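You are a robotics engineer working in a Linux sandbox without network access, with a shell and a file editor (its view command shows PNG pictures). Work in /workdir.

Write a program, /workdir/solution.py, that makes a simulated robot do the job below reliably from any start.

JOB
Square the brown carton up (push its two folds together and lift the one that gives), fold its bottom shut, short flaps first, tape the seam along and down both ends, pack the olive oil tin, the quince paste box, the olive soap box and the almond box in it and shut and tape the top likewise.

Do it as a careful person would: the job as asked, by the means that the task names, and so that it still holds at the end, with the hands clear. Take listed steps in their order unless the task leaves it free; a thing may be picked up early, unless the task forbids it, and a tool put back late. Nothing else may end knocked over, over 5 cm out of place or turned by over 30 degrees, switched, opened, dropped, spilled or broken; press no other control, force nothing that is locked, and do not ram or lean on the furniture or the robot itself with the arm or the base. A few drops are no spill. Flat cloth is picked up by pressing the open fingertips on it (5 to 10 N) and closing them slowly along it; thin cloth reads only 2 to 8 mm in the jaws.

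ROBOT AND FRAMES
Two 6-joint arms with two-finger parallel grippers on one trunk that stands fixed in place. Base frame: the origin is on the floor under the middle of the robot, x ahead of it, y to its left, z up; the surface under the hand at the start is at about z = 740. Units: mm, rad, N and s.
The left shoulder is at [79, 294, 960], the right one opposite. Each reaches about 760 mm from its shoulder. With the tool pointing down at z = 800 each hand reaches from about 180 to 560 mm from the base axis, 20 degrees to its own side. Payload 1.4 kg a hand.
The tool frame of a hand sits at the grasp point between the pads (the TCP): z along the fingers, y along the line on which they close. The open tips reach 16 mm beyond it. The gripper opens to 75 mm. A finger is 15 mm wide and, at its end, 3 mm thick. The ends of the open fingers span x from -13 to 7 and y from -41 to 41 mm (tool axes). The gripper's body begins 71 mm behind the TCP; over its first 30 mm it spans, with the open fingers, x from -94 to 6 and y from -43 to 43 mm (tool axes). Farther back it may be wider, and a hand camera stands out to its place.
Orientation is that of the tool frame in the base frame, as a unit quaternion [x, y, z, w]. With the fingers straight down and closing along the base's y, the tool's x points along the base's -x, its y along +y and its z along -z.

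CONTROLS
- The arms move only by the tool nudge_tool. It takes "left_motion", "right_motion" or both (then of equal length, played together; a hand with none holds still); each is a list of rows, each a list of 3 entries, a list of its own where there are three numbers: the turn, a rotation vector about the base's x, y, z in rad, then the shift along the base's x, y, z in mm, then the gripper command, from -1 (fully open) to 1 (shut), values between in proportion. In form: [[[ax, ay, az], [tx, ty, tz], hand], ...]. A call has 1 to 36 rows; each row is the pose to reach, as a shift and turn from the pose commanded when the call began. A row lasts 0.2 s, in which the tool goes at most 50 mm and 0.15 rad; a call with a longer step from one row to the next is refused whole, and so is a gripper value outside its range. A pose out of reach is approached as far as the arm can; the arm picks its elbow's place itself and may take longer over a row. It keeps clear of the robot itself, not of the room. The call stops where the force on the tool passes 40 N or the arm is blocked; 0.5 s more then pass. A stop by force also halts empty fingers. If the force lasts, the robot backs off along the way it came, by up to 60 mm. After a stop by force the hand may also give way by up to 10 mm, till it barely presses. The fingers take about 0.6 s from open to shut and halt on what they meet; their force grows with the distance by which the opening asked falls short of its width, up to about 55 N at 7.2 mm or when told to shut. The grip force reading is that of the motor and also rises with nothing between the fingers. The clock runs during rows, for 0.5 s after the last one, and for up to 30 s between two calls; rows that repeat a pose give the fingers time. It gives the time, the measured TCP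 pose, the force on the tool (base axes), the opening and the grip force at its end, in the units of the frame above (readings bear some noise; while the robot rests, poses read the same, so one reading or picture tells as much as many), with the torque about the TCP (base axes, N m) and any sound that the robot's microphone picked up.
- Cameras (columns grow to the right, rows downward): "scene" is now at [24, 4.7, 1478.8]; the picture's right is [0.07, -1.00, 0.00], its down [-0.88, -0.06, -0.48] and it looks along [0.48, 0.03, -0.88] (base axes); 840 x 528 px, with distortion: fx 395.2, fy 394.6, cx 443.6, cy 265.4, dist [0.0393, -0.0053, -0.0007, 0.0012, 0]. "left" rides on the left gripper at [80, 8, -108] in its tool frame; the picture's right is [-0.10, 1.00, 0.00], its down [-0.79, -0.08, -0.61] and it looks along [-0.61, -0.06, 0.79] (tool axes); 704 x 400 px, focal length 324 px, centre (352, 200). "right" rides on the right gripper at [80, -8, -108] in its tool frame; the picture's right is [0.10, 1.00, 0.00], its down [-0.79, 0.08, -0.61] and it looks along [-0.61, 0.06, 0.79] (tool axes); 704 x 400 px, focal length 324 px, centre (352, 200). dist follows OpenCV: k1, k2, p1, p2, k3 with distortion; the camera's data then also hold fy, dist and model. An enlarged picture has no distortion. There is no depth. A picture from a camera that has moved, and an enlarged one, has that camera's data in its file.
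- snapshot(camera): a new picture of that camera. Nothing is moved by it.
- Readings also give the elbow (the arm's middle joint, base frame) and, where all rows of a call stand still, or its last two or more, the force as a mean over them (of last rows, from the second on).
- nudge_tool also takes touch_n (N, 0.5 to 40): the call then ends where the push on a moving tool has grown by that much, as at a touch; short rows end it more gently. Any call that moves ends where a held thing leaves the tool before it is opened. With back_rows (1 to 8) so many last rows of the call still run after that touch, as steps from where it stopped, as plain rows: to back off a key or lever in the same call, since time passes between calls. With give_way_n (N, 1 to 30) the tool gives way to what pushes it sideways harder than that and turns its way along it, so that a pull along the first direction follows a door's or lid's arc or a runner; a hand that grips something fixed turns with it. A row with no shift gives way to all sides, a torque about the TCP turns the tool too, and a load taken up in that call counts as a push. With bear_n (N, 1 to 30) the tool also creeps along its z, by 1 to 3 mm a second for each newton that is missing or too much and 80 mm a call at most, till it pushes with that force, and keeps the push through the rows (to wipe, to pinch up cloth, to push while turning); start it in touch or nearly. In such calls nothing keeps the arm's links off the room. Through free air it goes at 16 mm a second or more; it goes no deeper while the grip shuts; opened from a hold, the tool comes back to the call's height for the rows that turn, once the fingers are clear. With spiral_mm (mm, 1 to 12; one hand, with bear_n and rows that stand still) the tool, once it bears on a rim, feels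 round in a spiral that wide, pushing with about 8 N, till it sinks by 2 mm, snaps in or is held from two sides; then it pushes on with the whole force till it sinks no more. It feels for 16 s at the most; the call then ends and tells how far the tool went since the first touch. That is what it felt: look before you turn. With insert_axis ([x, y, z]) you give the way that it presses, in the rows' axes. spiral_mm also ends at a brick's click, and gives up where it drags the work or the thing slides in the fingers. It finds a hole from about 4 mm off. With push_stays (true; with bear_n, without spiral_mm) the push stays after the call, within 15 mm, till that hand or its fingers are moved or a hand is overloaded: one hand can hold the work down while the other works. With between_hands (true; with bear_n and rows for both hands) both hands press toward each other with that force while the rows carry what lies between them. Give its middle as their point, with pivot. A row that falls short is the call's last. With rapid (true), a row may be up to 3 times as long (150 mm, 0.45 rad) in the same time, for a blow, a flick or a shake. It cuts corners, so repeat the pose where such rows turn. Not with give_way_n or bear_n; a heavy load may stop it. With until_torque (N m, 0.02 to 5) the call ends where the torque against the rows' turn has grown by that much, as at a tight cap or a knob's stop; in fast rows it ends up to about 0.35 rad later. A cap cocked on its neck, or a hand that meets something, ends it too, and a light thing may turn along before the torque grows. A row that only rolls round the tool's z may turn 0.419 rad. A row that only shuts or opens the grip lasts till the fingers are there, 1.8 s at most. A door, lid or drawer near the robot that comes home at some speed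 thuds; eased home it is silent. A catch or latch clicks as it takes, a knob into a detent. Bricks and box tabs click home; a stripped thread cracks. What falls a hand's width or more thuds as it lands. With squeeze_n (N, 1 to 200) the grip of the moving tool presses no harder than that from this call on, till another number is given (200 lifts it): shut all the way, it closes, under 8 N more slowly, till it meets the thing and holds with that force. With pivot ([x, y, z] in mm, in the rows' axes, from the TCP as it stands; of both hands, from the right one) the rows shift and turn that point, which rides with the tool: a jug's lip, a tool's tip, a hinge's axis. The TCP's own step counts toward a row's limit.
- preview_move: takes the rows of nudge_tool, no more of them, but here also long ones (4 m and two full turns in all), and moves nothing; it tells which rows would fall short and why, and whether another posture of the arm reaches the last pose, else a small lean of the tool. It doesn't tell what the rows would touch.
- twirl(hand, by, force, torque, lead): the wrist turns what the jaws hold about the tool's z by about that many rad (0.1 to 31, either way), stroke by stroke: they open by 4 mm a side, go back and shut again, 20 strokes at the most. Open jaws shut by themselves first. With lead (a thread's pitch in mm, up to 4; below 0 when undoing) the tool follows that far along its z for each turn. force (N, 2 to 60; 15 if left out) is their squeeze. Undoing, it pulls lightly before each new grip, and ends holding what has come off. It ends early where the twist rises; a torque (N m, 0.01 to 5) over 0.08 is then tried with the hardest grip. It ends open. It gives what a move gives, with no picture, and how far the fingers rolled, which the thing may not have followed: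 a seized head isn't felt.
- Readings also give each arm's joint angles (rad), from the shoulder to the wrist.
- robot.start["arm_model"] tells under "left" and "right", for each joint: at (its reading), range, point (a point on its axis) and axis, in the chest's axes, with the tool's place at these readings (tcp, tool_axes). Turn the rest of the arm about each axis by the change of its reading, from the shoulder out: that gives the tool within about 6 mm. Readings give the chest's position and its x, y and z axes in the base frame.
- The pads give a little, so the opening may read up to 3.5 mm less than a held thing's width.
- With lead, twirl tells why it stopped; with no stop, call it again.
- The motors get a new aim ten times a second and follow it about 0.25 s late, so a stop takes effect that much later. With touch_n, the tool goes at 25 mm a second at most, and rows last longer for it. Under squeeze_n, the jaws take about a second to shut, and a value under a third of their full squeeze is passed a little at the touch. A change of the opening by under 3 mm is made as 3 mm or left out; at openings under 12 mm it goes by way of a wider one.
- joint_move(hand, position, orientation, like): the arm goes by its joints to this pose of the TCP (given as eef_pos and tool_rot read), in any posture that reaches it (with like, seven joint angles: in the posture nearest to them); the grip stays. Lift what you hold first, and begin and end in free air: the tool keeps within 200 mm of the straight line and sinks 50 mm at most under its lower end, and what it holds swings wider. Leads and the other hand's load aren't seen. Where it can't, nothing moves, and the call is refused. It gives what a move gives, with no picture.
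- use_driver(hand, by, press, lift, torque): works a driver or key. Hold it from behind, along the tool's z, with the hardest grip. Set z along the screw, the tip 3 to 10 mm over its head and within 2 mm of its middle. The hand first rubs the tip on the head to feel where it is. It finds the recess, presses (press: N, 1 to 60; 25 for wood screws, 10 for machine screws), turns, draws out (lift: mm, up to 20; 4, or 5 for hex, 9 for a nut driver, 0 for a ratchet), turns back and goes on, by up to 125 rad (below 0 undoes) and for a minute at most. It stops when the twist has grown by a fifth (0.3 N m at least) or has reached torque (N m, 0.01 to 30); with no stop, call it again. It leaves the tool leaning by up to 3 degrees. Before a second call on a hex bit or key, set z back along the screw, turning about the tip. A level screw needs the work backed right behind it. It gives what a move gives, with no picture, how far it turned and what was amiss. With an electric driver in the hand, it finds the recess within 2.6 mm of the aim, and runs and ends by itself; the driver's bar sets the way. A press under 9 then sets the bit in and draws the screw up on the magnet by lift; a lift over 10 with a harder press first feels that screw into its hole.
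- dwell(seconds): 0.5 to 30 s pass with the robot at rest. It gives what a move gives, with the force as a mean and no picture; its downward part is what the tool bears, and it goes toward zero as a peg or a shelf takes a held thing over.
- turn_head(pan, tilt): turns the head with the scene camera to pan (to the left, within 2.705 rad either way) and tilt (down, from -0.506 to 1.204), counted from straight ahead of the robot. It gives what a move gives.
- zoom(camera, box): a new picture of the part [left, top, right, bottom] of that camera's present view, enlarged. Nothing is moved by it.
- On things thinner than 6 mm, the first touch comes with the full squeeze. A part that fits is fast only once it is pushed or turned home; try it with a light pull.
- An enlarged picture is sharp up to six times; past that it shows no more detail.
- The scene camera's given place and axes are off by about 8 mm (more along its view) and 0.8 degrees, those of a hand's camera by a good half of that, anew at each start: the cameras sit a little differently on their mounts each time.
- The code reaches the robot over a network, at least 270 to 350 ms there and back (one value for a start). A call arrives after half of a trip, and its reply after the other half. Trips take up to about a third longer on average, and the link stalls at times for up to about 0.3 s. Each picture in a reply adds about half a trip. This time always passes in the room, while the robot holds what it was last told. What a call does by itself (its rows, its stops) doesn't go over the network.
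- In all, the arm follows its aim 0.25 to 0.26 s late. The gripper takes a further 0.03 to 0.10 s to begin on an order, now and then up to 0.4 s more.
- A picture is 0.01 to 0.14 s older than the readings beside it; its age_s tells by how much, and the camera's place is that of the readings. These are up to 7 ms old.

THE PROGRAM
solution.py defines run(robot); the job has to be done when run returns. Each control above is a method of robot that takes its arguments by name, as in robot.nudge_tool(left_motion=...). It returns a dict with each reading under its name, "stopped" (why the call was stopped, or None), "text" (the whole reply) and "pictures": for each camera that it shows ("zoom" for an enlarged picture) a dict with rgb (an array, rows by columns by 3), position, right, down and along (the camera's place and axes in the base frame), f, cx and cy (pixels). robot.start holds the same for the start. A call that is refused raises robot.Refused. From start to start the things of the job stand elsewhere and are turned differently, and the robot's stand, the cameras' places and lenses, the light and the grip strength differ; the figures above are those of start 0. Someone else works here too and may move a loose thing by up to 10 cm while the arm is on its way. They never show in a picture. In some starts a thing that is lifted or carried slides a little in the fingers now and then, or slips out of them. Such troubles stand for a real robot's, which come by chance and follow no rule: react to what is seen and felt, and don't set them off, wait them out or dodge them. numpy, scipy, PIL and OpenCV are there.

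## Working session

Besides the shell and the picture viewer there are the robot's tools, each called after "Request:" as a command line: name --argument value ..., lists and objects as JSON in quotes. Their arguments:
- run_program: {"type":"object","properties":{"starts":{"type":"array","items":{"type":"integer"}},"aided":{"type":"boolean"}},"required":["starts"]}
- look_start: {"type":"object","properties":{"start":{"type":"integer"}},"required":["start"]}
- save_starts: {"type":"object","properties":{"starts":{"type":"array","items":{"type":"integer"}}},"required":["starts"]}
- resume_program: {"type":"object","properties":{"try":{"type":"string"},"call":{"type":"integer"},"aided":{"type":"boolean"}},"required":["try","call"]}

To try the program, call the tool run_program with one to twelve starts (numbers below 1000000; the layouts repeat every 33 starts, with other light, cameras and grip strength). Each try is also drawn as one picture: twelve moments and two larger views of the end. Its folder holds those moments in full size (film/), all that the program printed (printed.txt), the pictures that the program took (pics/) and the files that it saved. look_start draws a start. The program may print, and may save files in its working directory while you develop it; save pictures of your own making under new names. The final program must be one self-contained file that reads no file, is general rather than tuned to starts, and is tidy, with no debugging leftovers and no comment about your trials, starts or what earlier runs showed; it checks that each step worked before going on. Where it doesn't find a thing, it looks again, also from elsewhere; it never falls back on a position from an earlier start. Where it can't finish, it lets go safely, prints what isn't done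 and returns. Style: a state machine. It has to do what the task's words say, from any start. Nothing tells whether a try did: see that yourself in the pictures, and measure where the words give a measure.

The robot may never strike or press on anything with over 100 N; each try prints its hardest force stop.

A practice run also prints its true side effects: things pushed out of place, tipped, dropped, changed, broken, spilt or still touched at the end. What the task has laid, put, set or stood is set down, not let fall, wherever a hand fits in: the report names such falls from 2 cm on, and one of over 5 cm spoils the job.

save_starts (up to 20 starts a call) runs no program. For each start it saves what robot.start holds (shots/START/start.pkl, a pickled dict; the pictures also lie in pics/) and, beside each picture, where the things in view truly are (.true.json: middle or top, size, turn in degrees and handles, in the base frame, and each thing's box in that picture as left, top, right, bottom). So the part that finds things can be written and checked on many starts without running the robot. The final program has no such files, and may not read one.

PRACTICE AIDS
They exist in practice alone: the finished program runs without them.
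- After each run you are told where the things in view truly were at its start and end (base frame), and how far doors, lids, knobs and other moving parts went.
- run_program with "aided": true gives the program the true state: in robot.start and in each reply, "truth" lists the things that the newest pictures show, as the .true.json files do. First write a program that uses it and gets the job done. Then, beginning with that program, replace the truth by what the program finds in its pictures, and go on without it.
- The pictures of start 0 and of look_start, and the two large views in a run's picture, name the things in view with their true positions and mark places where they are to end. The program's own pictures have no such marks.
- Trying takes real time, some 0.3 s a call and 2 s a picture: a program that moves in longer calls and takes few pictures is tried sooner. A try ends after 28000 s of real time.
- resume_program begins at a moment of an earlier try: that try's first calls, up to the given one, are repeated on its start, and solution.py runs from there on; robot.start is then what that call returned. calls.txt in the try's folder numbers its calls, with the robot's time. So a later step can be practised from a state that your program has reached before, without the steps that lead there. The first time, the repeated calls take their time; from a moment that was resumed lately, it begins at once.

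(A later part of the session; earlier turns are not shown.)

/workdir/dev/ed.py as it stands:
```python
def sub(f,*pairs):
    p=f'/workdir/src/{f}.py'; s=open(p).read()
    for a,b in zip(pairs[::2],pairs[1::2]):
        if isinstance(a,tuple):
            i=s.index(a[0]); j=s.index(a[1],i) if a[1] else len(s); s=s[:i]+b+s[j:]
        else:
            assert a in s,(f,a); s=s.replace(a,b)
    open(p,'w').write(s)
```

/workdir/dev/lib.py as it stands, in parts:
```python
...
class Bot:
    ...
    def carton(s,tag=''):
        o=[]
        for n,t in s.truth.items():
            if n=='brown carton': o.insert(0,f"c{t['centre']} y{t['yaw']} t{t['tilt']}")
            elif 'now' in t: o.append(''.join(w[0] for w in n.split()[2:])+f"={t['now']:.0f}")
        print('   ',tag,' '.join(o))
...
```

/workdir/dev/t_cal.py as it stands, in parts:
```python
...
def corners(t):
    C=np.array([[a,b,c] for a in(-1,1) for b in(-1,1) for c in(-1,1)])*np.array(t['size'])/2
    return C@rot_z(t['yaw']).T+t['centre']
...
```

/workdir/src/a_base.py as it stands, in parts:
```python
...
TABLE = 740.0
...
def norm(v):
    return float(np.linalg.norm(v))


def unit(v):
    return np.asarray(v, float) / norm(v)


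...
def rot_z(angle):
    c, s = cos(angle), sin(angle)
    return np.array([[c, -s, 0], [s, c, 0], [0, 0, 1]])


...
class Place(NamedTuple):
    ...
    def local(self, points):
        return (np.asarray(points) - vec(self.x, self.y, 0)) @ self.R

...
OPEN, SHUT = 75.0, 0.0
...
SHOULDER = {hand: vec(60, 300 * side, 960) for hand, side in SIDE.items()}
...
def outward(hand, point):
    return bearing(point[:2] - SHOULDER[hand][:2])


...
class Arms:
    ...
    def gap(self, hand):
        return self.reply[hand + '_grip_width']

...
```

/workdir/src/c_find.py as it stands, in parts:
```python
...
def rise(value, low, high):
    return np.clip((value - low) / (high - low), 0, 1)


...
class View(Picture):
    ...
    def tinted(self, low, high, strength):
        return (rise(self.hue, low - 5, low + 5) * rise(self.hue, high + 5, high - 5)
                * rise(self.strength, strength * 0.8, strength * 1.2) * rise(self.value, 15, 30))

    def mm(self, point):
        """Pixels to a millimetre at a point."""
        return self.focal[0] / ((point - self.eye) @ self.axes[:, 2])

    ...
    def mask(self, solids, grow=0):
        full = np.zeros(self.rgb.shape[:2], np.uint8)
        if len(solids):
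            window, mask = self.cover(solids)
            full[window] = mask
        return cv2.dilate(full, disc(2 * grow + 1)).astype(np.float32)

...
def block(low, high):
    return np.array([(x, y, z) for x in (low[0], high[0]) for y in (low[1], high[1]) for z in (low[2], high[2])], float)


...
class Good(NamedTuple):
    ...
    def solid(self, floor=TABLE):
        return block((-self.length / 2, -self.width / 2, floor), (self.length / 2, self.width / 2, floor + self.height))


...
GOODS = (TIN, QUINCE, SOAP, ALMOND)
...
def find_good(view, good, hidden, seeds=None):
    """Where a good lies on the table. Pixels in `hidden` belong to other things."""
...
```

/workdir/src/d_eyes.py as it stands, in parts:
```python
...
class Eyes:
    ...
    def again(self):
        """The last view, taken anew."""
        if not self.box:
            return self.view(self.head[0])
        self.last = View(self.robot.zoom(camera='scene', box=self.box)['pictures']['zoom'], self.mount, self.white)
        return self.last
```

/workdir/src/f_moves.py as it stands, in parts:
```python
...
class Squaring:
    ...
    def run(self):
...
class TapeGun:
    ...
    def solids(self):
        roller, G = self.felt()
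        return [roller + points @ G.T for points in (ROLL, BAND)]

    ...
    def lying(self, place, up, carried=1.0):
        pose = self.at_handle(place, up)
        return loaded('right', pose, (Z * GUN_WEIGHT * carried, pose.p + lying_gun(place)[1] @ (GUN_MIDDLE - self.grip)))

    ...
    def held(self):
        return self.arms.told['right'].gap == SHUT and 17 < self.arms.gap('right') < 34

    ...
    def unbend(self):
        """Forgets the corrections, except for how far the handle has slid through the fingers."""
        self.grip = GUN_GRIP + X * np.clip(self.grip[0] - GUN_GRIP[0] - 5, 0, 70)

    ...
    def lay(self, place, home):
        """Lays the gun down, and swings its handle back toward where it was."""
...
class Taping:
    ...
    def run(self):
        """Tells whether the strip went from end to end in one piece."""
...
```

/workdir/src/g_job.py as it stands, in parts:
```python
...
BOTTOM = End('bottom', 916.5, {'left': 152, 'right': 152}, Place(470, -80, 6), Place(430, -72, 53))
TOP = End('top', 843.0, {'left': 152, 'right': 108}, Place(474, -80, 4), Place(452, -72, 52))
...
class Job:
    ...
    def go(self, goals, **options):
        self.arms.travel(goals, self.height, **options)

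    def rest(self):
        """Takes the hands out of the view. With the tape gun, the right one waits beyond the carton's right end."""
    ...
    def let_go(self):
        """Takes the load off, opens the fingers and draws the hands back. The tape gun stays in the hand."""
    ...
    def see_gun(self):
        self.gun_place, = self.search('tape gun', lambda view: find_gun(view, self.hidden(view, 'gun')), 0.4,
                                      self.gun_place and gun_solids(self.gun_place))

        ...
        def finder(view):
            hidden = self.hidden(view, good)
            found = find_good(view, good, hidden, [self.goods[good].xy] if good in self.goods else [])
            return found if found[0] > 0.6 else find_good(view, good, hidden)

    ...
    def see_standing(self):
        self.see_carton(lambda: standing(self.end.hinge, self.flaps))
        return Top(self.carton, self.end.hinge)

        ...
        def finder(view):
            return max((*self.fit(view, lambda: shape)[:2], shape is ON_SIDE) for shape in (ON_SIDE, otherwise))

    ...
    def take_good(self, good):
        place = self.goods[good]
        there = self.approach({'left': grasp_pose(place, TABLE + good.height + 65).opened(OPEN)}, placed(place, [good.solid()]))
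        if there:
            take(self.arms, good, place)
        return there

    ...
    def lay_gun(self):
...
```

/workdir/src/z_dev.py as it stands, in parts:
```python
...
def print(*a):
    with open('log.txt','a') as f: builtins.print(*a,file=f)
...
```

Request:
run_program --starts '[11,16,32,17,12,1]' --aided true

```text
start 11: the program ran to its end; ended at 104 s after 50 calls; force stops 0; side effects: none; picture: runs/129_start11/film.png
truly, at the start (base frame, mm): brown carton middle [512.0, -103.0, 742.0], turned -64.0 degrees; olive oil tin middle [465.0, 112.0, 759.0], turned 16.0 degrees; brown carton inside top [472.0, -122.0, 818.0], turned -64.0 degrees; quince paste box middle [529.0, 317.0, 756.0], turned -58.0 degrees; olive soap box middle [742.0, 58.0, 755.0], turned -122.0 degrees; almond box middle [602.0, 164.0, 759.0], turned 173.0 degrees; brown carton left bottom flap middle [421.0, -108.0, 748.0], turned to 0.0 degrees (shut 90.0, open 0.0); brown carton front bottom flap middle [432.0, -142.0, 742.0], turned to 0.0 degrees (shut 90.0, open 0.0); brown carton left wall middle [497.0, -71.0, 748.0], turned to 2.0 degrees (shut 90.0, open 0.0); brown carton back bottom flap middle [498.0, -276.0, 751.0], turned to 0.0 degrees (shut 90.0, open 0.0); brown carton left top flap middle [574.0, -34.0, 748.0], turned to 0.0 degrees (shut 90.0, open 0.0); brown carton front top flap middle [592.0, -64.0, 742.0], turned to 0.0 degrees (shut 90.0, open 0.0); brown carton back wall middle [578.0, -238.0, 751.0], turned to 178.0 degrees (shut 90.0, open 0.0); brown carton back top flap middle [658.0, -199.0, 751.0], turned to 0.0 degrees (shut 90.0, open 0.0)
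truly, at the end (base frame, mm): brown carton middle [512.0, -103.0, 742.0], turned -64.0 degrees; olive oil tin middle [444.0, 432.0, 759.0], turned 91.0 degrees; brown carton inside top [472.0, -122.0, 818.0], turned -64.0 degrees; quince paste box middle [529.0, 317.0, 756.0], turned -58.0 degrees; olive soap box middle [686.0, 254.0, 755.0], turned -106.0 degrees; almond box middle [404.0, 280.0, 759.0], turned -176.0 degrees; brown carton back bottom flap middle [498.0, -276.0, 751.0], turned to 0.0 degrees (shut 90.0, open 0.0)
truly, parts that move: brown carton left bottom flap turns from 90 (shut) to 0 (open) degrees: 0 at the start, 0 to 0 on the way, 0 at the end; brown carton front bottom flap turns from 90 (shut) to 0 (open) degrees: 0 at the start, 0 to 0 on the way, 0 at the end; brown carton left wall turns from 90 (shut) to 0 (open) degrees: 2 at the start, 2 to 2 on the way, 2 at the end; brown carton back bottom flap turns from 90 (shut) to 0 (open) degrees: 0 at the start, 0 to 0 on the way, 0 at the end; brown carton left top flap turns from 90 (shut) to 0 (open) degrees: 0 at the start, 0 to 0 on the way, 0 at the end; brown carton front top flap turns from 90 (shut) to 0 (open) degrees: 0 at the start, 0 to 0 on the way, 0 at the end; brown carton back wall turns from 90 (shut) to 0 (open) degrees: 178 at the start, 178 to 178 on the way, 178 at the end; brown carton back top flap turns from 90 (shut) to 0 (open) degrees: 0 at the start, 0 to 0 on the way, 0 at the end

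start 16: the program ran to its end; ended at 133 s after 64 calls; force stops 0; side effects: none; picture: runs/129_start16/film.png
truly, at the start (base frame, mm): brown carton middle [506.0, -241.0, 742.0], turned -57.0 degrees; olive oil tin middle [441.0, 41.0, 759.0], turned 102.0 degrees; brown carton inside top [469.0, -266.0, 818.0], turned -57.0 degrees; quince paste box middle [452.0, 245.0, 756.0], turned -177.0 degrees; olive soap box middle [577.0, 193.0, 755.0], turned 56.0 degrees; almond box middle [715.0, 23.0, 759.0], turned -134.0 degrees; brown carton left bottom flap middle [416.0, -259.0, 748.0], turned to 0.0 degrees (shut 90.0, open 0.0); brown carton front bottom flap middle [432.0, -290.0, 742.0], turned to 0.0 degrees (shut 90.0, open 0.0); brown carton left wall middle [487.0, -212.0, 748.0], turned to 2.0 degrees (shut 90.0, open 0.0); brown carton left top flap middle [558.0, -165.0, 748.0], turned to 0.0 degrees (shut 90.0, open 0.0); brown carton back bottom flap middle [514.0, -415.0, 751.0], turned to 0.0 degrees (shut 90.0, open 0.0); brown carton front top flap middle [581.0, -193.0, 742.0], turned to 0.0 degrees (shut 90.0, open 0.0); brown carton back wall middle [589.0, -367.0, 751.0], turned to 178.0 degrees (shut 90.0, open 0.0); brown carton back top flap middle [663.0, -318.0, 751.0], turned to 0.0 degrees (shut 90.0, open 0.0)
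truly, at the end (base frame, mm): brown carton middle [506.0, -241.0, 742.0], turned -57.0 degrees; olive oil tin middle [439.0, 358.0, 759.0], turned 179.0 degrees; brown carton inside top [469.0, -266.0, 818.0], turned -57.0 degrees; quince paste box middle [441.0, 272.0, 756.0], turned -180.0 degrees; olive soap box middle [556.0, 334.0, 755.0], turned 71.0 degrees; almond box middle [657.0, 296.0, 759.0], turned -111.0 degrees; brown carton back bottom flap middle [514.0, -415.0, 751.0], turned to 0.0 degrees (shut 90.0, open 0.0); brown carton right bottom flap middle [537.0, -443.0, 744.0], turned to -0.0 degrees (shut 90.0, open 0.0); brown carton front bottom flap middle [432.0, -290.0, 742.0], turned to 0.0 degrees (shut 90.0, open 0.0); brown carton left bottom flap middle [416.0, -259.0, 748.0], turned to 0.0 degrees (shut 90.0, open 0.0); green tape gun middle [582.0, -624.0, 769.0], turned -6.0 degrees; spindle block middle [500.0, 788.0, 755.0], turned -90.0 degrees; brown carton back wall middle [589.0, -367.0, 751.0], turned to 178.0 degrees (shut 90.0, open 0.0)
truly, parts that move: brown carton left bottom flap turns from 90 (shut) to 0 (open) degrees: 0 at the start, 0 to 0 on the way, 0 at the end; brown carton front bottom flap turns from 90 (shut) to 0 (open) degrees: 0 at the start, 0 to 0 on the way, 0 at the end; brown carton left wall turns from 90 (shut) to 0 (open) degrees: 2 at the start, 2 to 2 on the way, 2 at the end; brown carton left top flap turns from 90 (shut) to 0 (open) degrees: 0 at the start, 0 to 0 on the way, 0 at the end; brown carton back bottom flap turns from 90 (shut) to 0 (open) degrees: 0 at the start, 0 to 0 on the way, 0 at the end; brown carton front top flap turns from 90 (shut) to 0 (open) degrees: 0 at the start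, 0 to 0 on the way, 0 at the end; brown carton back wall turns from 90 (shut) to 0 (open) degrees: 178 at the start, 178 to 178 on the way, 178 at the end; brown carton back top flap turns from 90 (shut) to 0 (open) degrees: 0 at the start, 0 to 0 on the way, 0 at the end

start 32: the program ran to its end; ended at 263 s after 109 calls; force stops 0; side effects: none; picture: runs/129_start32/film.png
truly, at the start (base frame, mm): brown carton middle [505.0, -332.0, 742.0], turned -84.0 degrees; olive oil tin middle [464.0, -78.0, 759.0], turned 112.0 degrees; brown carton inside top [461.0, -337.0, 818.0], turned -84.0 degrees; quince paste box middle [546.0, 96.0, 756.0], turned 123.0 degrees; olive soap box middle [573.0, -81.0, 755.0], turned 63.0 degrees; almond box middle [676.0, -72.0, 759.0], turned 2.0 degrees; brown carton left bottom flap middle [417.0, -306.0, 748.0], turned to 0.0 degrees (shut 90.0, open 0.0); brown carton front bottom flap middle [417.0, -341.0, 742.0], turned to 0.0 degrees (shut 90.0, open 0.0); brown carton left wall middle [502.0, -297.0, 748.0], turned to 2.0 degrees (shut 90.0, open 0.0); brown carton back bottom flap middle [432.0, -490.0, 751.0], turned to 0.0 degrees (shut 90.0, open 0.0); brown carton left top flap middle [586.0, -289.0, 748.0], turned to 0.0 degrees (shut 90.0, open 0.0); brown carton back wall middle [521.0, -481.0, 751.0], turned to 178.0 degrees (shut 90.0, open 0.0); brown carton front top flap middle [594.0, -323.0, 742.0], turned to 0.0 degrees (shut 90.0, open 0.0); spindle block middle [500.0, 688.0, 755.0], turned -90.0 degrees; brown carton back top flap middle [609.0, -472.0, 751.0], turned to 0.0 degrees (shut 90.0, open 0.0)
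truly, at the end (base frame, mm): brown carton middle [505.0, -332.0, 742.0], turned -84.0 degrees; olive oil tin middle [563.0, 259.0, 759.0], turned 89.0 degrees; brown carton inside top [461.0, -337.0, 818.0], turned -84.0 degrees; quince paste box middle [466.0, 268.0, 756.0], turned 90.0 degrees; olive soap box middle [385.0, 251.0, 755.0], turned 89.0 degrees; almond box middle [706.0, 257.0, 759.0], turned 43.0 degrees; brown carton back bottom flap middle [432.0, -490.0, 751.0], turned to 0.0 degrees (shut 90.0, open 0.0); spindle block middle [500.0, 688.0, 755.0], turned -90.0 degrees; brown carton back wall middle [521.0, -481.0, 751.0], turned to 178.0 degrees (shut 90.0, open 0.0); brown carton front bottom flap middle [417.0, -341.0, 742.0], turned to 0.0 degrees (shut 90.0, open 0.0); brown carton left bottom flap middle [417.0, -306.0, 748.0], turned to 0.0 degrees (shut 90.0, open 0.0); brown carton back top flap middle [609.0, -472.0, 751.0], turned to 0.0 degrees (shut 90.0, open 0.0); brown carton left wall middle [502.0, -297.0, 748.0], turned to 2.0 degrees (shut 90.0, open 0.0); steel press disc middle [660.0, 696.0, 806.0], turned 0.0 degrees
truly, parts that move: brown carton left bottom flap turns from 90 (shut) to 0 (open) degrees: 0 at the start, 0 to 0 on the way, 0 at the end; brown carton front bottom flap turns from 90 (shut) to 0 (open) degrees: 0 at the start, 0 to 0 on the way, 0 at the end; brown carton left wall turns from 90 (shut) to 0 (open) degrees: 2 at the start, 2 to 2 on the way, 2 at the end; brown carton back bottom flap turns from 90 (shut) to 0 (open) degrees: 0 at the start, 0 to 0 on the way, 0 at the end; brown carton left top flap turns from 90 (shut) to 0 (open) degrees: 0 at the start, 0 to 0 on the way, 0 at the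 end; brown carton back wall turns from 90 (shut) to 0 (open) degrees: 178 at the start, 178 to 178 on the way, 178 at the end; brown carton front top flap turns from 90 (shut) to 0 (open) degrees: 0 at the start, 0 to 0 on the way, 0 at the end; brown carton back top flap turns from 90 (shut) to 0 (open) degrees: 0 at the start, 0 to 0 on the way, 0 at the end

start 17: the program ran to its end; ended at 233 s after 101 calls; force stops 0; side effects: none; picture: runs/129_start17/film.png
truly, at the start (base frame, mm): brown carton middle [403.0, -172.0, 742.0], turned -74.0 degrees; olive oil tin middle [617.0, 110.0, 759.0], turned 156.0 degrees; brown carton inside top [360.0, -184.0, 818.0], turned -74.0 degrees; quince paste box middle [430.0, 83.0, 756.0], turned 163.0 degrees; olive soap box middle [545.0, -17.0, 755.0], turned 139.0 degrees; almond box middle [625.0, -142.0, 759.0], turned 114.0 degrees; brown carton front bottom flap middle [317.0, -196.0, 742.0], turned to 0.0 degrees (shut 90.0, open 0.0); brown carton left bottom flap middle [311.0, -161.0, 748.0], turned to 0.0 degrees (shut 90.0, open 0.0); brown carton back bottom flap middle [358.0, -340.0, 751.0], turned to 0.0 degrees (shut 90.0, open 0.0); brown carton left wall middle [393.0, -138.0, 748.0], turned to 2.0 degrees (shut 90.0, open 0.0); brown carton back wall middle [443.0, -316.0, 751.0], turned to 178.0 degrees (shut 90.0, open 0.0); brown carton left top flap middle [475.0, -115.0, 748.0], turned to 0.0 degrees (shut 90.0, open 0.0); brown carton front top flap middle [488.0, -148.0, 742.0], turned to 0.0 degrees (shut 90.0, open 0.0); brown carton back top flap middle [529.0, -292.0, 751.0], turned to 0.0 degrees (shut 90.0, open 0.0); spindle block middle [450.0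, 738.0, 755.0], turned -90.0 degrees; steel press disc middle [610.0, 746.0, 806.0], turned 0.0 degrees
truly, at the end (base frame, mm): brown carton middle [403.0, -172.0, 742.0], turned -74.0 degrees; olive oil tin middle [562.0, 272.0, 759.0], turned 179.0 degrees; brown carton inside top [360.0, -184.0, 818.0], turned -74.0 degrees; quince paste box middle [346.0, 342.0, 756.0], turned 180.0 degrees; olive soap box middle [359.0, 242.0, 755.0], turned 90.0 degrees; almond box middle [700.0, 253.0, 759.0], turned 147.0 degrees; brown carton back bottom flap middle [358.0, -340.0, 751.0], turned to 0.0 degrees (shut 90.0, open 0.0); spindle block middle [450.0, 738.0, 755.0], turned -90.0 degrees; brown carton back wall middle [443.0, -316.0, 751.0], turned to 178.0 degrees (shut 90.0, open 0.0); steel press disc middle [610.0, 746.0, 806.0], turned 0.0 degrees
truly, parts that move: brown carton front bottom flap turns from 90 (shut) to 0 (open) degrees: 0 at the start, 0 to 0 on the way, 0 at the end; brown carton left bottom flap turns from 90 (shut) to 0 (open) degrees: 0 at the start, 0 to 0 on the way, 0 at the end; brown carton back bottom flap turns from 90 (shut) to 0 (open) degrees: 0 at the start, 0 to 0 on the way, 0 at the end; brown carton left wall turns from 90 (shut) to 0 (open) degrees: 2 at the start, 2 to 2 on the way, 2 at the end; brown carton back wall turns from 90 (shut) to 0 (open) degrees: 178 at the start, 178 to 178 on the way, 178 at the end; brown carton left top flap turns from 90 (shut) to 0 (open) degrees: 0 at the start, 0 to 0 on the way, 0 at the end; brown carton front top flap turns from 90 (shut) to 0 (open) degrees: 0 at the start, 0 to 0 on the way, 0 at the end; brown carton back top flap turns from 90 (shut) to 0 (open)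 degrees: 0 at the start, 0 to 0 on the way, 0 at the end

start 12: the program ran to its end; ended at 165 s after 75 calls; force stops 0; side effects: none; picture: runs/129_start12/film.png
truly, at the start (base frame, mm): olive oil tin middle [365.0, -101.0, 759.0], turned -162.0 degrees; brown carton inside top [455.0, -275.0, 818.0], turned -90.0 degrees; quince paste box middle [520.0, 137.0, 756.0], turned -130.0 degrees; olive soap box middle [679.0, -47.0, 755.0], turned -175.0 degrees; almond box middle [658.0, 96.0, 759.0], turned 144.0 degrees; brown carton left bottom flap middle [415.0, -240.0, 748.0], turned to 0.0 degrees (shut 90.0, open 0.0); brown carton front bottom flap middle [411.0, -275.0, 742.0], turned to 0.0 degrees (shut 90.0, open 0.0); brown carton left wall middle [500.0, -240.0, 748.0], turned to 2.0 degrees (shut 90.0, open 0.0); brown carton back bottom flap middle [411.0, -425.0, 751.0], turned to 0.0 degrees (shut 90.0, open 0.0); brown carton left top flap middle [585.0, -240.0, 748.0], turned to 0.0 degrees (shut 90.0, open 0.0); brown carton back wall middle [500.0, -425.0, 751.0], turned to 178.0 degrees (shut 90.0, open 0.0); brown carton front top flap middle [589.0, -275.0, 742.0], turned to 0.0 degrees (shut 90.0, open 0.0); spindle block middle [450.0, 688.0, 755.0], turned -90.0 degrees; brown carton back top flap middle [589.0, -425.0, 751.0], turned to 0.0 degrees (shut 90.0, open 0.0)
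truly, at the end (base frame, mm): brown carton middle [500.0, -275.0, 742.0], turned -90.0 degrees; olive oil tin middle [345.0, 259.0, 759.0], turned 91.0 degrees; brown carton inside top [455.0, -275.0, 818.0], turned -90.0 degrees; quince paste box middle [445.0, 241.0, 756.0], turned -179.0 degrees; olive soap box middle [560.0, 228.0, 755.0], turned -179.0 degrees; almond box middle [700.0, 256.0, 759.0], turned 158.0 degrees; brown carton back bottom flap middle [411.0, -425.0, 751.0], turned to 0.0 degrees (shut 90.0, open 0.0); spindle block middle [450.0, 688.0, 755.0], turned -90.0 degrees; brown carton back wall middle [500.0, -425.0, 751.0], turned to 178.0 degrees (shut 90.0, open 0.0); green tape gun middle [524.0, -686.0, 769.0], turned 10.0 degrees; steel press disc middle [610.0, 696.0, 806.0], turned 0.0 degrees; brown carton front bottom flap middle [411.0, -275.0, 742.0], turned to 0.0 degrees (shut 90.0, open 0.0); brown carton back top flap middle [589.0, -425.0, 751.0], turned to 0.0 degrees (shut 90.0, open 0.0); woven press mat middle [610.0, 748.0, 806.0], turned 0.0 degrees; brown carton left bottom flap middle [415.0, -240.0, 748.0], turned to 0.0 degrees (shut 90.0, open 0.0)
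truly, parts that move: brown carton left bottom flap turns from 90 (shut) to 0 (open) degrees: 0 at the start, 0 to 0 on the way, 0 at the end; brown carton front bottom flap turns from 90 (shut) to 0 (open) degrees: 0 at the start, 0 to 0 on the way, 0 at the end; brown carton left wall turns from 90 (shut) to 0 (open) degrees: 2 at the start, 2 to 2 on the way, 2 at the end; brown carton back bottom flap turns from 90 (shut) to 0 (open) degrees: 0 at the start, 0 to 0 on the way, 0 at the end; brown carton left top flap turns from 90 (shut) to 0 (open) degrees: 0 at the start, 0 to 0 on the way, 0 at the end; brown carton back wall turns from 90 (shut) to 0 (open) degrees: 178 at the start, 178 to 178 on the way, 178 at the end; brown carton front top flap turns from 90 (shut) to 0 (open) degrees: 0 at the start, 0 to 0 on the way, 0 at the end; brown carton back top flap turns from 90 (shut) to 0 (open) degrees: 0 at the start, 0 to 0 on the way, 0 at the end

start 1: the program ran to its end; ended at 212 s after 87 calls; force stops 0; side effects: none; picture: runs/129_start1/film.png
truly, at the start (base frame, mm): brown carton middle [496.0, -195.0, 742.0], turned -76.0 degrees; olive oil tin middle [690.0, -1.0, 759.0], turned -112.0 degrees; brown carton inside top [453.0, -205.0, 818.0], turned -76.0 degrees; quince paste box middle [633.0, 166.0, 756.0], turned 180.0 degrees; olive soap box middle [511.0, 106.0, 755.0], turned 140.0 degrees; almond box middle [580.0, 0.0, 759.0], turned -174.0 degrees; brown carton left bottom flap middle [405.0, -181.0, 748.0], turned to 0.0 degrees (shut 90.0, open 0.0); brown carton front bottom flap middle [410.0, -216.0, 742.0], turned to 0.0 degrees (shut 90.0, open 0.0); brown carton back bottom flap middle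 [445.0, -361.0, 751.0], turned to 0.0 degrees (shut 90.0, open 0.0); brown carton left wall middle [488.0, -161.0, 748.0], turned to 2.0 degrees (shut 90.0, open 0.0); brown carton back wall middle [531.0, -340.0, 751.0], turned to 178.0 degrees (shut 90.0, open 0.0); brown carton left top flap middle [571.0, -141.0, 748.0], turned to 0.0 degrees (shut 90.0, open 0.0); brown carton front top flap middle [583.0, -174.0, 742.0], turned to 0.0 degrees (shut 90.0, open 0.0); brown carton back top flap middle [618.0, -320.0, 751.0], turned to 0.0 degrees (shut 90.0, open 0.0); spindle block middle [500.0, 688.0, 755.0], turned -90.0 degrees
truly, at the end (base frame, mm): brown carton middle [496.0, -195.0, 742.0], turned -76.0 degrees; olive oil tin middle [469.0, 273.0, 759.0], turned -92.0 degrees; brown carton inside top [453.0, -205.0, 818.0], turned -76.0 degrees; quince paste box middle [665.0, 239.0, 756.0], turned -173.0 degrees; olive soap box middle [550.0, 264.0, 755.0], turned 88.0 degrees; almond box middle [383.0, 244.0, 759.0], turned 87.0 degrees; brown carton back bottom flap middle [445.0, -361.0, 751.0], turned to 0.0 degrees (shut 90.0, open 0.0); spindle block middle [500.0, 688.0, 755.0], turned -90.0 degrees; green tape gun middle [568.0, -672.0, 769.0], turned 13.0 degrees; brown carton back wall middle [531.0, -340.0, 751.0], turned to 178.0 degrees (shut 90.0, open 0.0); steel press disc middle [660.0, 696.0, 806.0], turned 0.0 degrees; brown carton front bottom flap middle [410.0, -216.0, 742.0], turned to 0.0 degrees (shut 90.0, open 0.0)
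truly, parts that move: brown carton left bottom flap turns from 90 (shut) to 0 (open) degrees: 0 at the start, 0 to 0 on the way, 0 at the end; brown carton front bottom flap turns from 90 (shut) to 0 (open) degrees: 0 at the start, 0 to 0 on the way, 0 at the end; brown carton back bottom flap turns from 90 (shut) to 0 (open) degrees: 0 at the start, 0 to 0 on the way, 0 at the end; brown carton left wall turns from 90 (shut) to 0 (open) degrees: 2 at the start, 2 to 2 on the way, 2 at the end; brown carton back wall turns from 90 (shut) to 0 (open) degrees: 178 at the start, 178 to 178 on the way, 178 at the end; brown carton left top flap turns from 90 (shut) to 0 (open) degrees: 0 at the start, 0 to 0 on the way, 0 at the end; brown carton front top flap turns from 90 (shut) to 0 (open) degrees: 0 at the start, 0 to 0 on the way, 0 at the end; brown carton back top flap turns from 90 (shut) to 0 (open) degrees: 0 at the start, 0 to 0 on the way, 0 at the end
```

```bash
cd /workdir && for d in runs/129*; do echo "== $d"; grep -v '^  D' $d/log.txt | sed 's/  */ /g; s/\. / /g; s/\.\]/]/g; s/\[ /[/g' | cut -c1-130 | grep -v -E '^\[|^ (flat|gun|Place)'; done
```

```text
== runs/129_start1
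 shift almond box drag [579 -0 8] [400 -32 -7]
 shift olive soap box carry [509 107 141] [545 277 90]
 shift quince paste box drag [635 168 178] [665 243 185]
 shift olive oil tin drag [687 1 69] [374 256 86]
 shift olive oil tin carry [390 252 86] [465 279 90]
 shift almond box carry [417 -30 177] [378 249 90]
Done.
== runs/129_start11
 shift almond box drag [603 163 -6] [400 282 5]
 shift olive oil tin carry [463 111 15] [443 429 90]
 shift olive soap box drag [742 59 57] [675 261 73]
Done.
== runs/129_start12
 shift quince paste box carry [518 136 54] [446 241 0]
 shift olive oil tin carry [367 -99 18] [344 254 90]
 shift olive soap box drag [678 -47 6] [488 137 14]
 shift olive soap box carry [493 133 12] [557 228 0]
 shift almond box drag [658 97 141] [699 257 157]
Done.
== runs/129_start16
 shift quince paste box carry [450 246 2] [437 273 0]
 shift olive soap box drag [576 194 56] [553 337 71]
 shift almond box drag [715 24 45] [654 287 67]
 shift olive oil tin carry [442 39 102] [440 358 0]
Done.
== runs/129_start17
 shift quince paste box carry [428 85 163] [341 341 0]
 shift olive soap box drag [546 -16 138] [427 250 163]
 shift olive oil tin drag [615 107 158] [535 316 179]
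 moved! 41
 shift olive soap box carry [427 250 165] [357 244 90]
 shift olive oil tin drag [615 107 158] [528 284 175]
 moved! 59
 shift olive oil tin drag [615 107 158] [553 278 175]
 shift almond box drag [626 -143 114] [695 248 146]
 shift olive oil tin carry [557 272 164] [554 280 0]
 moved! 85
 shift olive oil tin carry [557 272 164] [558 274 0]
Done.
== runs/129_start32
 shift almond box drag [677 -72 4] [668 243 29]
 almond box [679 -35 12] err [11 0 -10.5] g0.00 tilt90 BAD
 shift quince paste box carry [508 157 168] [547 246 90]
 almond box [679 -35 12] err [7.5 0 -10.5] g0.00 tilt90 BAD
 shift almond box drag [679 -35 12] [689 248 36]
 almond box [679 -35 12] err [7.5 -0.6 -10.5] g0.67 tilt90 BAD
 shift olive soap box drag [572 -80 62] [377 253 90]
 shift almond box drag [689 -8 21] [697 262 44]
 shift quince paste box carry [544 242 91] [463 270 90]
 shift olive oil tin drag [465 -82 112] [443 -9 117]
 shift olive oil tin carry [450 -15 117] [561 260 90]
 olive oil tin [563 259 89] err [-11.5 -1.5 1 ] g0.00 tilt0 BAD
Done.
```

```bash
cd /workdir && for s in 32 17 16; do d=runs/129_start$s; echo "== $d"; cat $d/log.txt | sed 's/  */ /g; s/\. / /g; s/\.\]/]/g; s/\[ /[/g' | cut -c1-130 | grep -A9 -m1 'shift almond'; done; ./sh 129_start17 3 500 38-41 56-59 84-85
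```

```text
== runs/129_start32
 shift almond box drag [677 -72 4] [668 243 29]
 D 17 [642 -53 842] tilt 42 lag [0 -0 -6] 1 F [-5 3 1] bend 32
 D 19 [634 -48 793] tilt 38 lag [-3 2 -9] 1 F [-0 1 1] bend 31
 D 20 [644 -54 774] tilt 41 lag [-20 11 -40] 7 F [-3 3 4] bend 31
 D 21 [644 -54 772] tilt 41 lag [-39 22 -67] 12 F [4 -3 8] bend 31
 D 22 [605 215 749] tilt 21 lag [-25 52 -24] 10 F [2 -8 5] bend 62
 D 23 [610 254 747] tilt 17 lag [-6 39 -23] 6 F [-6 -5 7] bend 53
 D 24 [611 254 745] tilt 12 lag [15 36 -21] 5 F [-9 -5 8] bend 41
 D 25 [603 248 837] tilt 25 lag [-3 0 7] 0 F [0 2 -1] bend 66
[25 t48] clear
== runs/129_start17
 shift almond box drag [626 -143 114] [695 248 146]
 D 73 [593 -118 840] tilt 42 lag [1 -1 -4] 1 F [3 -2 1] bend 33
 D 75 [584 -109 791] tilt 37 lag [-1 -2 -7] 1 F [-2 3 1] bend 33
 D 76 [595 -120 769] tilt 40 lag [-18 12 -34] 6 F [-6 5 4] bend 30
 D 77 [592 -120 767] tilt 39 lag [-33 26 -61] 11 F [1 -2 6] bend 30
 D 78 [650 254 768] tilt 25 lag [-36 20 -42] 9 F [-4 -2 6] bend 49
 D 79 [655 260 769] tilt 24 lag [-32 19 -43] 9 F [-5 -2 7] bend 45
 D 80 [628 258 839] tilt 25 lag [-1 -4 6] 0 F [2 1 -1] bend 55
[80 t190] clear
 D 81 [320 519 995] tilt 25 lag [-2 -3 1] 1 F [1 0 1] bend 85
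== runs/129_start16
 shift almond box drag [715 24 45] [654 287 67]
 D 40 [697 29 838] tilt 45 lag [2 1 -4] 0 F [-3 2 0] bend 32
 D 42 [687 34 792] tilt 41 lag [-2 1 -8] 1 F [-2 1 1] bend 32
 D 43 [695 29 761] tilt 43 lag [-16 8 -30] 5 F [6 -4 1] bend 31
 D 44 [695 30 759] tilt 43 lag [-36 16 -58] 11 F [3 -2 6] bend 32
 D 45 [630 288 764] tilt 24 lag [-46 19 -40] 11 F [1 -3 6] bend 60
 D 46 [628 297 765] tilt 23 lag [-40 14 -41] 10 F [-3 -2 6] bend 59
 D 47 [628 297 765] tilt 22 lag [-35 10 -42] 8 F [-4 -0 7] bend 56
 D 48 [608 292 839] tilt 25 lag [-2 -3 6] 1 F [6 -0 -1] bend 64
[48 t96] clear
```

View /workdir/m.png

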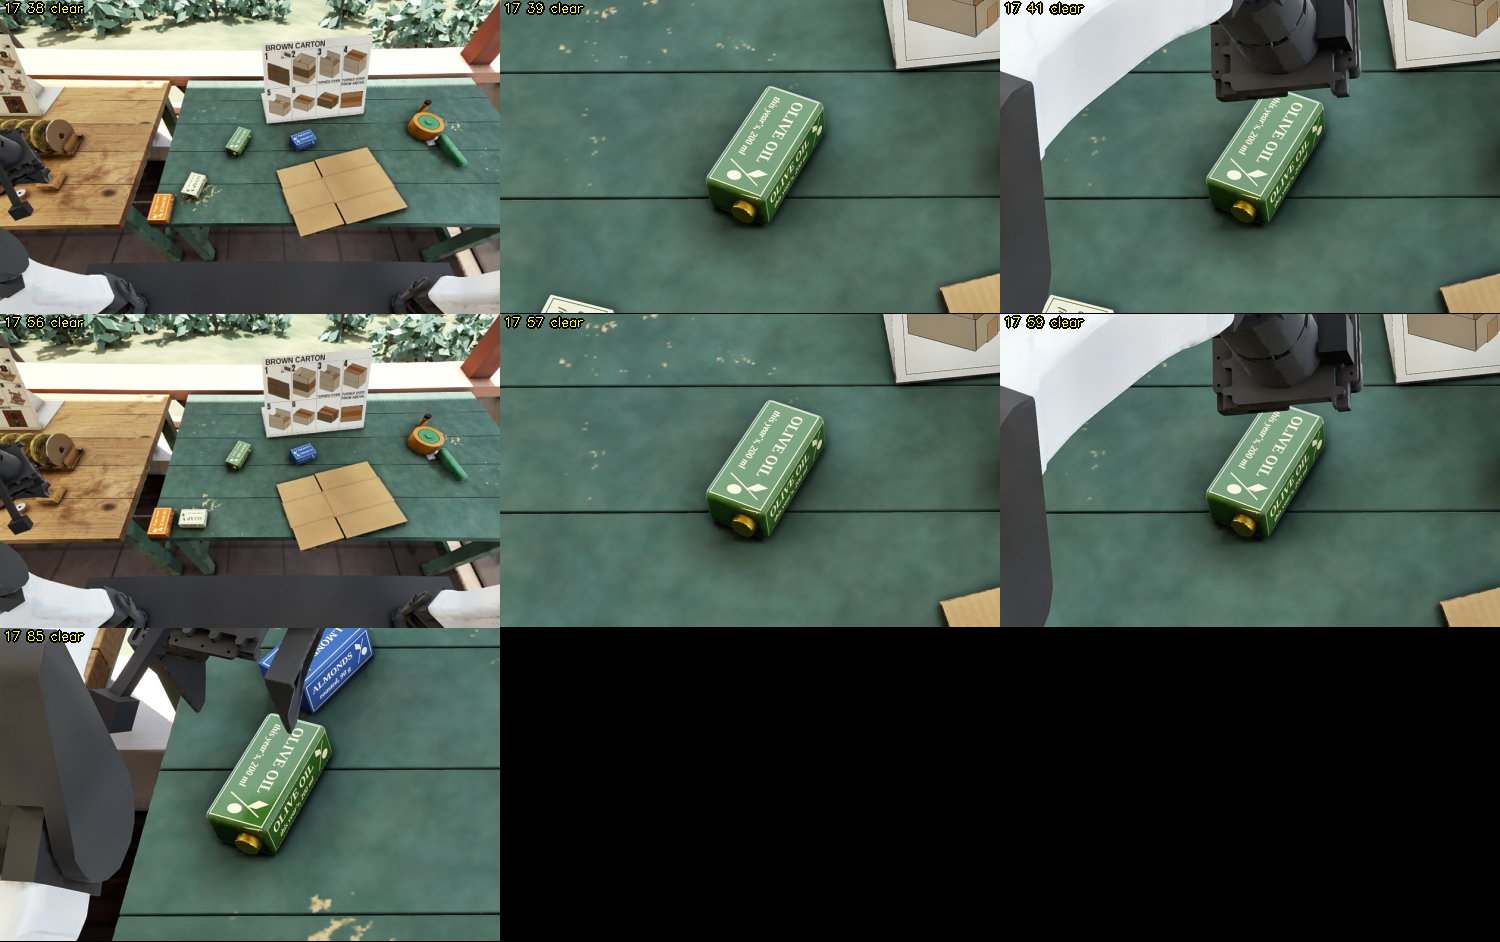

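```bash
cd /workdir/dev && python3 - <<'E'
from ed import sub
sub('c_find',
'''    def solid(self, floor=TABLE):
        return block((-self.length / 2, -self.width / 2, floor), (self.length / 2, self.width / 2, floor + self.height))
''','''    def solid(self):
        return block((-self.length / 2, -self.width / 2, TABLE), (self.length / 2, self.width / 2, TABLE + self.height))

    def on_edge(self):
        return self._replace(width=self.height, height=self.width)
''',
'''    def around(self, weights, solids, width):''','''    def bared(self, before, solids):
        """The width of a band across the solids in which the table shows now, and did not before."""
        inner = self.mask(solids)
        change = np.abs(cv2.blur(self.rgb.astype(np.float32) - before.rgb, (5, 5))).max(-1)
        area = np.sum(inner * self.table * (1 - before.tinted(160, 214, 0.05)) * rise(change, 8, 16))
        return area / np.sqrt(max(inner.sum(), 1)) / self.mm(solids[0][0])

    def around(self, weights, solids, width):''')
sub('f_moves',
"    if abs(arms.gap('left') - good.width + 1) > 5:","    if min(abs(arms.gap('left') + 1 - size) for size in (good.width, good.height)) > 5:",
"def drag(arms, tracks, force, gap=SHUT):",
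'''def drag_spot(good, place):
    """Where on a good the left hand presses to drag it, and how far open it is. Off its axes the good would tip."""
    nearer = place.local(SHOULDER['left'])[:2]
    if norm(nearer) < 640:
        return np.zeros(2), SHUT
    axis = np.argmax(abs(nearer))
    inset = 0.75 * good.height * abs(unit(nearer)[axis])
    return np.eye(2)[axis] * np.sign(nearer) * ((good.length, good.width)[axis] / 2 - inset), 1.1 * good.height


def drag(arms, tracks, force, gap=SHUT):''',
'''            point = point - rot_z(outward(hand, point)) @ X * min(up, gap) * 0.7 * (gap > 0)
''','''            point -= rot_z(outward(hand, point)) @ X * 0.7 * min(up, gap) * (gap > 0)
''')
sub('g_job',
("            nearer = start.local(SHOULDER['left'])[:2]","            track = [start"),"            spot, gap = drag_spot(good, start)\n",
("        inner = before.mask(solids)","        corners = np.concatenate(solids)"),"",
"        moved = bared > 6 * before.mm(corners[0]) * np.sqrt(inner.sum()) and not confirmed","        moved = self.eyes.again().bared(before, solids) > 6 and not confirmed",
("        def finder(view):\n            hidden = self.hidden(view, good)","        grade, place = finder(view) if view"),
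'''        def finder(view):
            hidden, found = self.hidden(view, good), []
            for seeds, shape in product(([self.goods[good].xy] if good in self.goods else [], None), (good, good.on_edge())):
                found.append(find_good(view, shape, hidden, seeds))
                if found[-1][0] > 0.7:
                    break
            return max(found, key=lambda result: result[0])

''',
("    def run(self):\n        state, visits","    # ---- moving about"),
'''    def run(self):
        state, visits = 'survey', Counter()
        while state != 'done':
            visits[state, self.end.name] += 1
            if visits[state, self.end.name] > self.VISITS.get(state, 6):
                return self.give_up(state)
            try:
                state = self.step(state)
            except Trouble as trouble:
                print(f'{state}: {trouble}')
                self.let_go()
        print('Done.')

    def step(self, state):
        return getattr(self, state)()

    def give_up(self, state):
        with suppress(Trouble):
            self.put_gun_back()
        self.let_go()
        left = [f'taping the {end.name}' for end in (BOTTOM, TOP)[self.end is TOP:] if not (end is self.end and self.sealed)]
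        left += [f'packing the {good.name}' for good in GOODS if good not in self.packed]
        print(f'Stopped in the state "{state}". Not done: {", ".join(left) or "putting the tape gun back"}.')

''',
"        self.whole = self.sealed = False\n","        self.whole = self.sealed = False\n        self.packed = []\n",
("    def lay_gun(self):","        self.see_gun()\n        if not (self.sealed"),
'''    def lay_gun(self):
        self.put_gun_back()
        self.rest()
''',
"return 'turn_over' if self.end is BOTTOM else None","return 'turn_over' if self.end is BOTTOM else 'done'",
"    def brought(self",'''    def put_gun_back(self):
        if self.gun.held():
            self.gun.unbend()
            berth = self.gun.berth(self.gun_home)
            self.go({'right': self.gun.lying(berth, 100)}, turn=29)
            self.gun.lay(berth, self.gun_home)

    def brought(self''',
("                if self.take_good(good):\n                    stow(","\n\ndef run("),
'''                if self.take_good(good):
                    return 'stow'
        return 'pack'

    def stow(self):
        good = next(good for good in GOODS if good in self.goods)
        try:
            stow(self.arms, good, self.carton)
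        except Trouble as trouble:
            print(f'stow: {trouble}')
            self.let_go()
        return 'check_packed'

    def check_packed(self):
        """The good has left the hand over the carton. Unless it lies on the table, it is in there."""
        good = next(good for good in GOODS if good in self.goods)
        self.see_standing()
        view = self.eyes.view()
        hidden = self.hidden(view, good)
        grade, place = max((find_good(view, shape, hidden) for shape in (good, good.on_edge())), key=lambda found: found[0])
        if grade > 0.6:
            self.goods[good] = place
        else:
            del self.goods[good]
            self.packed.append(good)
        return 'pack'
''',
"'pack': 30,","'pack': 30, 'stow': 12, 'check_packed': 14,")
sub('a_base',"import re\n","import re\nfrom collections import Counter\n")
E
cat /workdir/dev/t_good.py; cat /workdir/dev/h.py | head -60
```

```text
from h import *
src('a_base','b_pic','c_find')
def views(runs,tags,step=1):
    for r in runs:
        for s in [s for s in shots(r) if s['tag'] in tags and s['white'] and ('zoom' in s['file'] or 'scene' in s['file'])][::step]:
            yield s,View(load(s['file']),np.array(s['mount']),np.array(s['white']))
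if __name__=='__main__':
  if sys.argv[1]=='hue':
    seen=set()
    for s,v in views(['111','118'],('clear','pack')):
        t=s['truth'].get(TIN.name)
        if t and t['centre'][2]<762 and 'zoom' in s['file'] and s['run'] not in seen:
            p=Place(*t['centre'][:2],t['yaw']); m=v.mask([np.array([p.at(x,y,778) for x in(-45,45) for y in (-20,20)])])>0
            if m.sum()<3000: continue
            seen.add(s['run']); k=m&(v.strength>np.quantile(v.strength[m],0.4)); tb=(v.table>0.5)
            print(s['run'],'top hue',np.quantile(v.hue[k],[.1,.5,.9]).round(),'str %.2f'%np.median(v.strength[k]),'own %.2f pale %.2f table %.2f'%(good_colour(v,TIN)[m].mean(),v.pale[m].mean(),v.table[m].mean()),'table hue',np.quantile(v.hue[tb],[.02,.5,.98]).round())
  else:
    R={}
    for s,v in views(['111','118'],('clear','pack'),2):
        T={g:Place(*t['centre'][:2],t['yaw']) for g in GOODS if (t:=s['truth'].get(g.name)) and t['centre'][2]<760.5}
        if s['poses']['left'][0][1]<480: continue
        for g,p in T.items():
            if not v.inside(v.project(placed(p,[g.solid()])[0]),5).all() or (s['tag']=='pack' and norm(p.xy-(425,15))<130): continue
            hid=v.mask([placed(q,[h.solid()])[0] for h,q in T.items() if h is not g],3*v.mm(p.at(0,0,740)))
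            gr,q=find_good(v,g,hid,[p.xy+(6,-6)]); R.setdefault((g.name,'zoom' in s['file']),[]).append((gr,norm(q.xy-p.xy),abs(wrap(q.yaw-p.yaw,180))))
    for k,a in sorted(R.items()):
        a=np.array(a); print(k,len(a),'grade min/5%%/med %.2f %.2f %.2f'%(*np.quantile(a[:,0],[0,.05,.5]),),'err',np.quantile(a[:,1],[.5,.95,1]),'yaw',np.quantile(a[:,2],[.5,.95,1]))
import sys,json,glob,os,re,time,importlib
sys.path.insert(0,'/workdir')
import numpy as np, cv2
from PIL import Image
np.set_printoptions(suppress=True,precision=1,linewidth=170)
def src(*parts):
    g=sys._getframe(1).f_globals
    for p in parts: exec(compile(open(f'/workdir/src/{p}.py').read(),f'/workdir/src/{p}.py','exec'),g)
def load(path):
    p=json.load(open(path.replace('.png','.json'))); p['rgb']=np.array(Image.open(path).convert('RGB')); return p
def save(ims,cols=3,name='/workdir/m.png',w=None):
    if w: ims=[cv2.resize(i,(w,int(i.shape[0]*w/i.shape[1])),interpolation=cv2.INTER_AREA) for i in ims]
    ims=[np.dstack([i]*3) if i.ndim==2 else i for i in ims]
    H=max(i.shape[0] for i in ims);W=max(i.shape[1] for i in ims)
    M=np.zeros((H*((len(ims)+cols-1)//cols),W*cols,3),np.uint8)
    for k,i in enumerate(ims): M[k//cols*H:k//cols*H+i.shape[0],k%cols*W:k%cols*W+i.shape[1]]=i
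    Image.fromarray(M).save(name)
def label(im,t,at=(3,12)):
    im=np.ascontiguousarray(im); cv2.putText(im,str(t),at,0,0.42,(0,0,0),3); cv2.putText(im,str(t),at,0,0.42,(255,255,0),1); return im
def layout(i):
    o={}
    for f in sorted(glob.glob(f'/workdir/shots/{i%33}/pics/*.true.json')):
        for x in json.load(open(f))['things']: o[x['name']]=x
    return o
def shots(run):
    out=[]
    for d in sorted(glob.glob(f'/workdir/runs/{run}*')):
        if not os.path.exists(d+'/shots.jsonl'): continue
        S=[json.loads(l) for l in open(d+'/shots.jsonl')]; F=sorted(glob.glob(d+'/pics/*.png'),key=lambda f:int(os.path.basename(f).split('_')[0]))[-len(S):]
        for s,f in zip(S,F): s['file']=f; s['run']=os.path.basename(d); out.append(s)
    return out
```

```bash
cd /workdir && ./lg 124_start43 100 | grep -n -E '^\[(2[3-9][0-9])' | cut -c1-300; grep -E '^(26[3-9]|270)\b' runs/124_start43/calls.txt | cut -c1-400; ls runs/124_start43/film; grep -h -E 'pack: ' runs/1{18,24}*/log.txt | cut -c1-200
```

```text
24:[232] turn_upright | side [447 -6 3] g0.94 [449.0, -5.0, 895.0] [449 -5 2]
25:[241] turn_upright | not side [452 -15 -2] g0.88 [527.0, -14.0, 792.0] [450 -10 -3]
26:[243] pack | [450 -10 -3] g0.88 ltf=1
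27:[252] pack | [434 12 -3] g0.88 ltf=1 | >> 267 the left forearm leant on something, up to 17 N stopped in row 8 (left hand): the arm was blocked (forearm on something outside); the commande |!! pack: stopped in row 8 (left hand): the arm was blocked (for
28:[273] pack | [435 -5 -7] g0.89 ltf=1
29:[282] pack | [421 30 1] g0.89 ltf=1  | low grade olive oil tin 0.2 [433.1 301.8 13.5] | low grade olive oil tin 0.42 [696.8 411.1 -1.5] | low grade olive oil tin 0.38 [703.5 410.5 0 ] | low grade olive oil tin 0.4 [670.2 413 1.5] |!! pack: the olive oil tin is not to be seen
30:[295] pack | [421 30 1] g0.88 ltf=1  | low grade olive oil tin 0.22 [433.1 291.1 -3 ] | low grade olive oil tin 0.43 [700.5 411.8 1.5] | low grade olive oil tin 0.36 [708.5 410.5 -1.5] | low grade olive oil tin 0.39 [661.5 411.1 0 ] |!! pack: the olive oil tin is not to be seen |!! ValueError: tr
263 665.0 s nudge_tool
264 668.6 s nudge_tool
265 670.6 s nudge_tool
266 673.2 s nudge_tool
267 675.4 s nudge_tool
268 677.2 s nudge_tool
269 679.0 s nudge_tool
270 685.0 s nudge_tool
00_0s.png
01_15s.png
02_50s.png
03_118s.png
04_178s.png
05_290s.png
06_383s.png
07_477s.png
08_590s.png
09_718s.png
10_736s.png
11_753s.png
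pack: stopped in row 8 (left hand): the arm was blocked (forearm on something outside); the commanded pose is now the measured one
pack: the olive oil tin is not to be seen
pack: the olive oil tin is not to be seen
```

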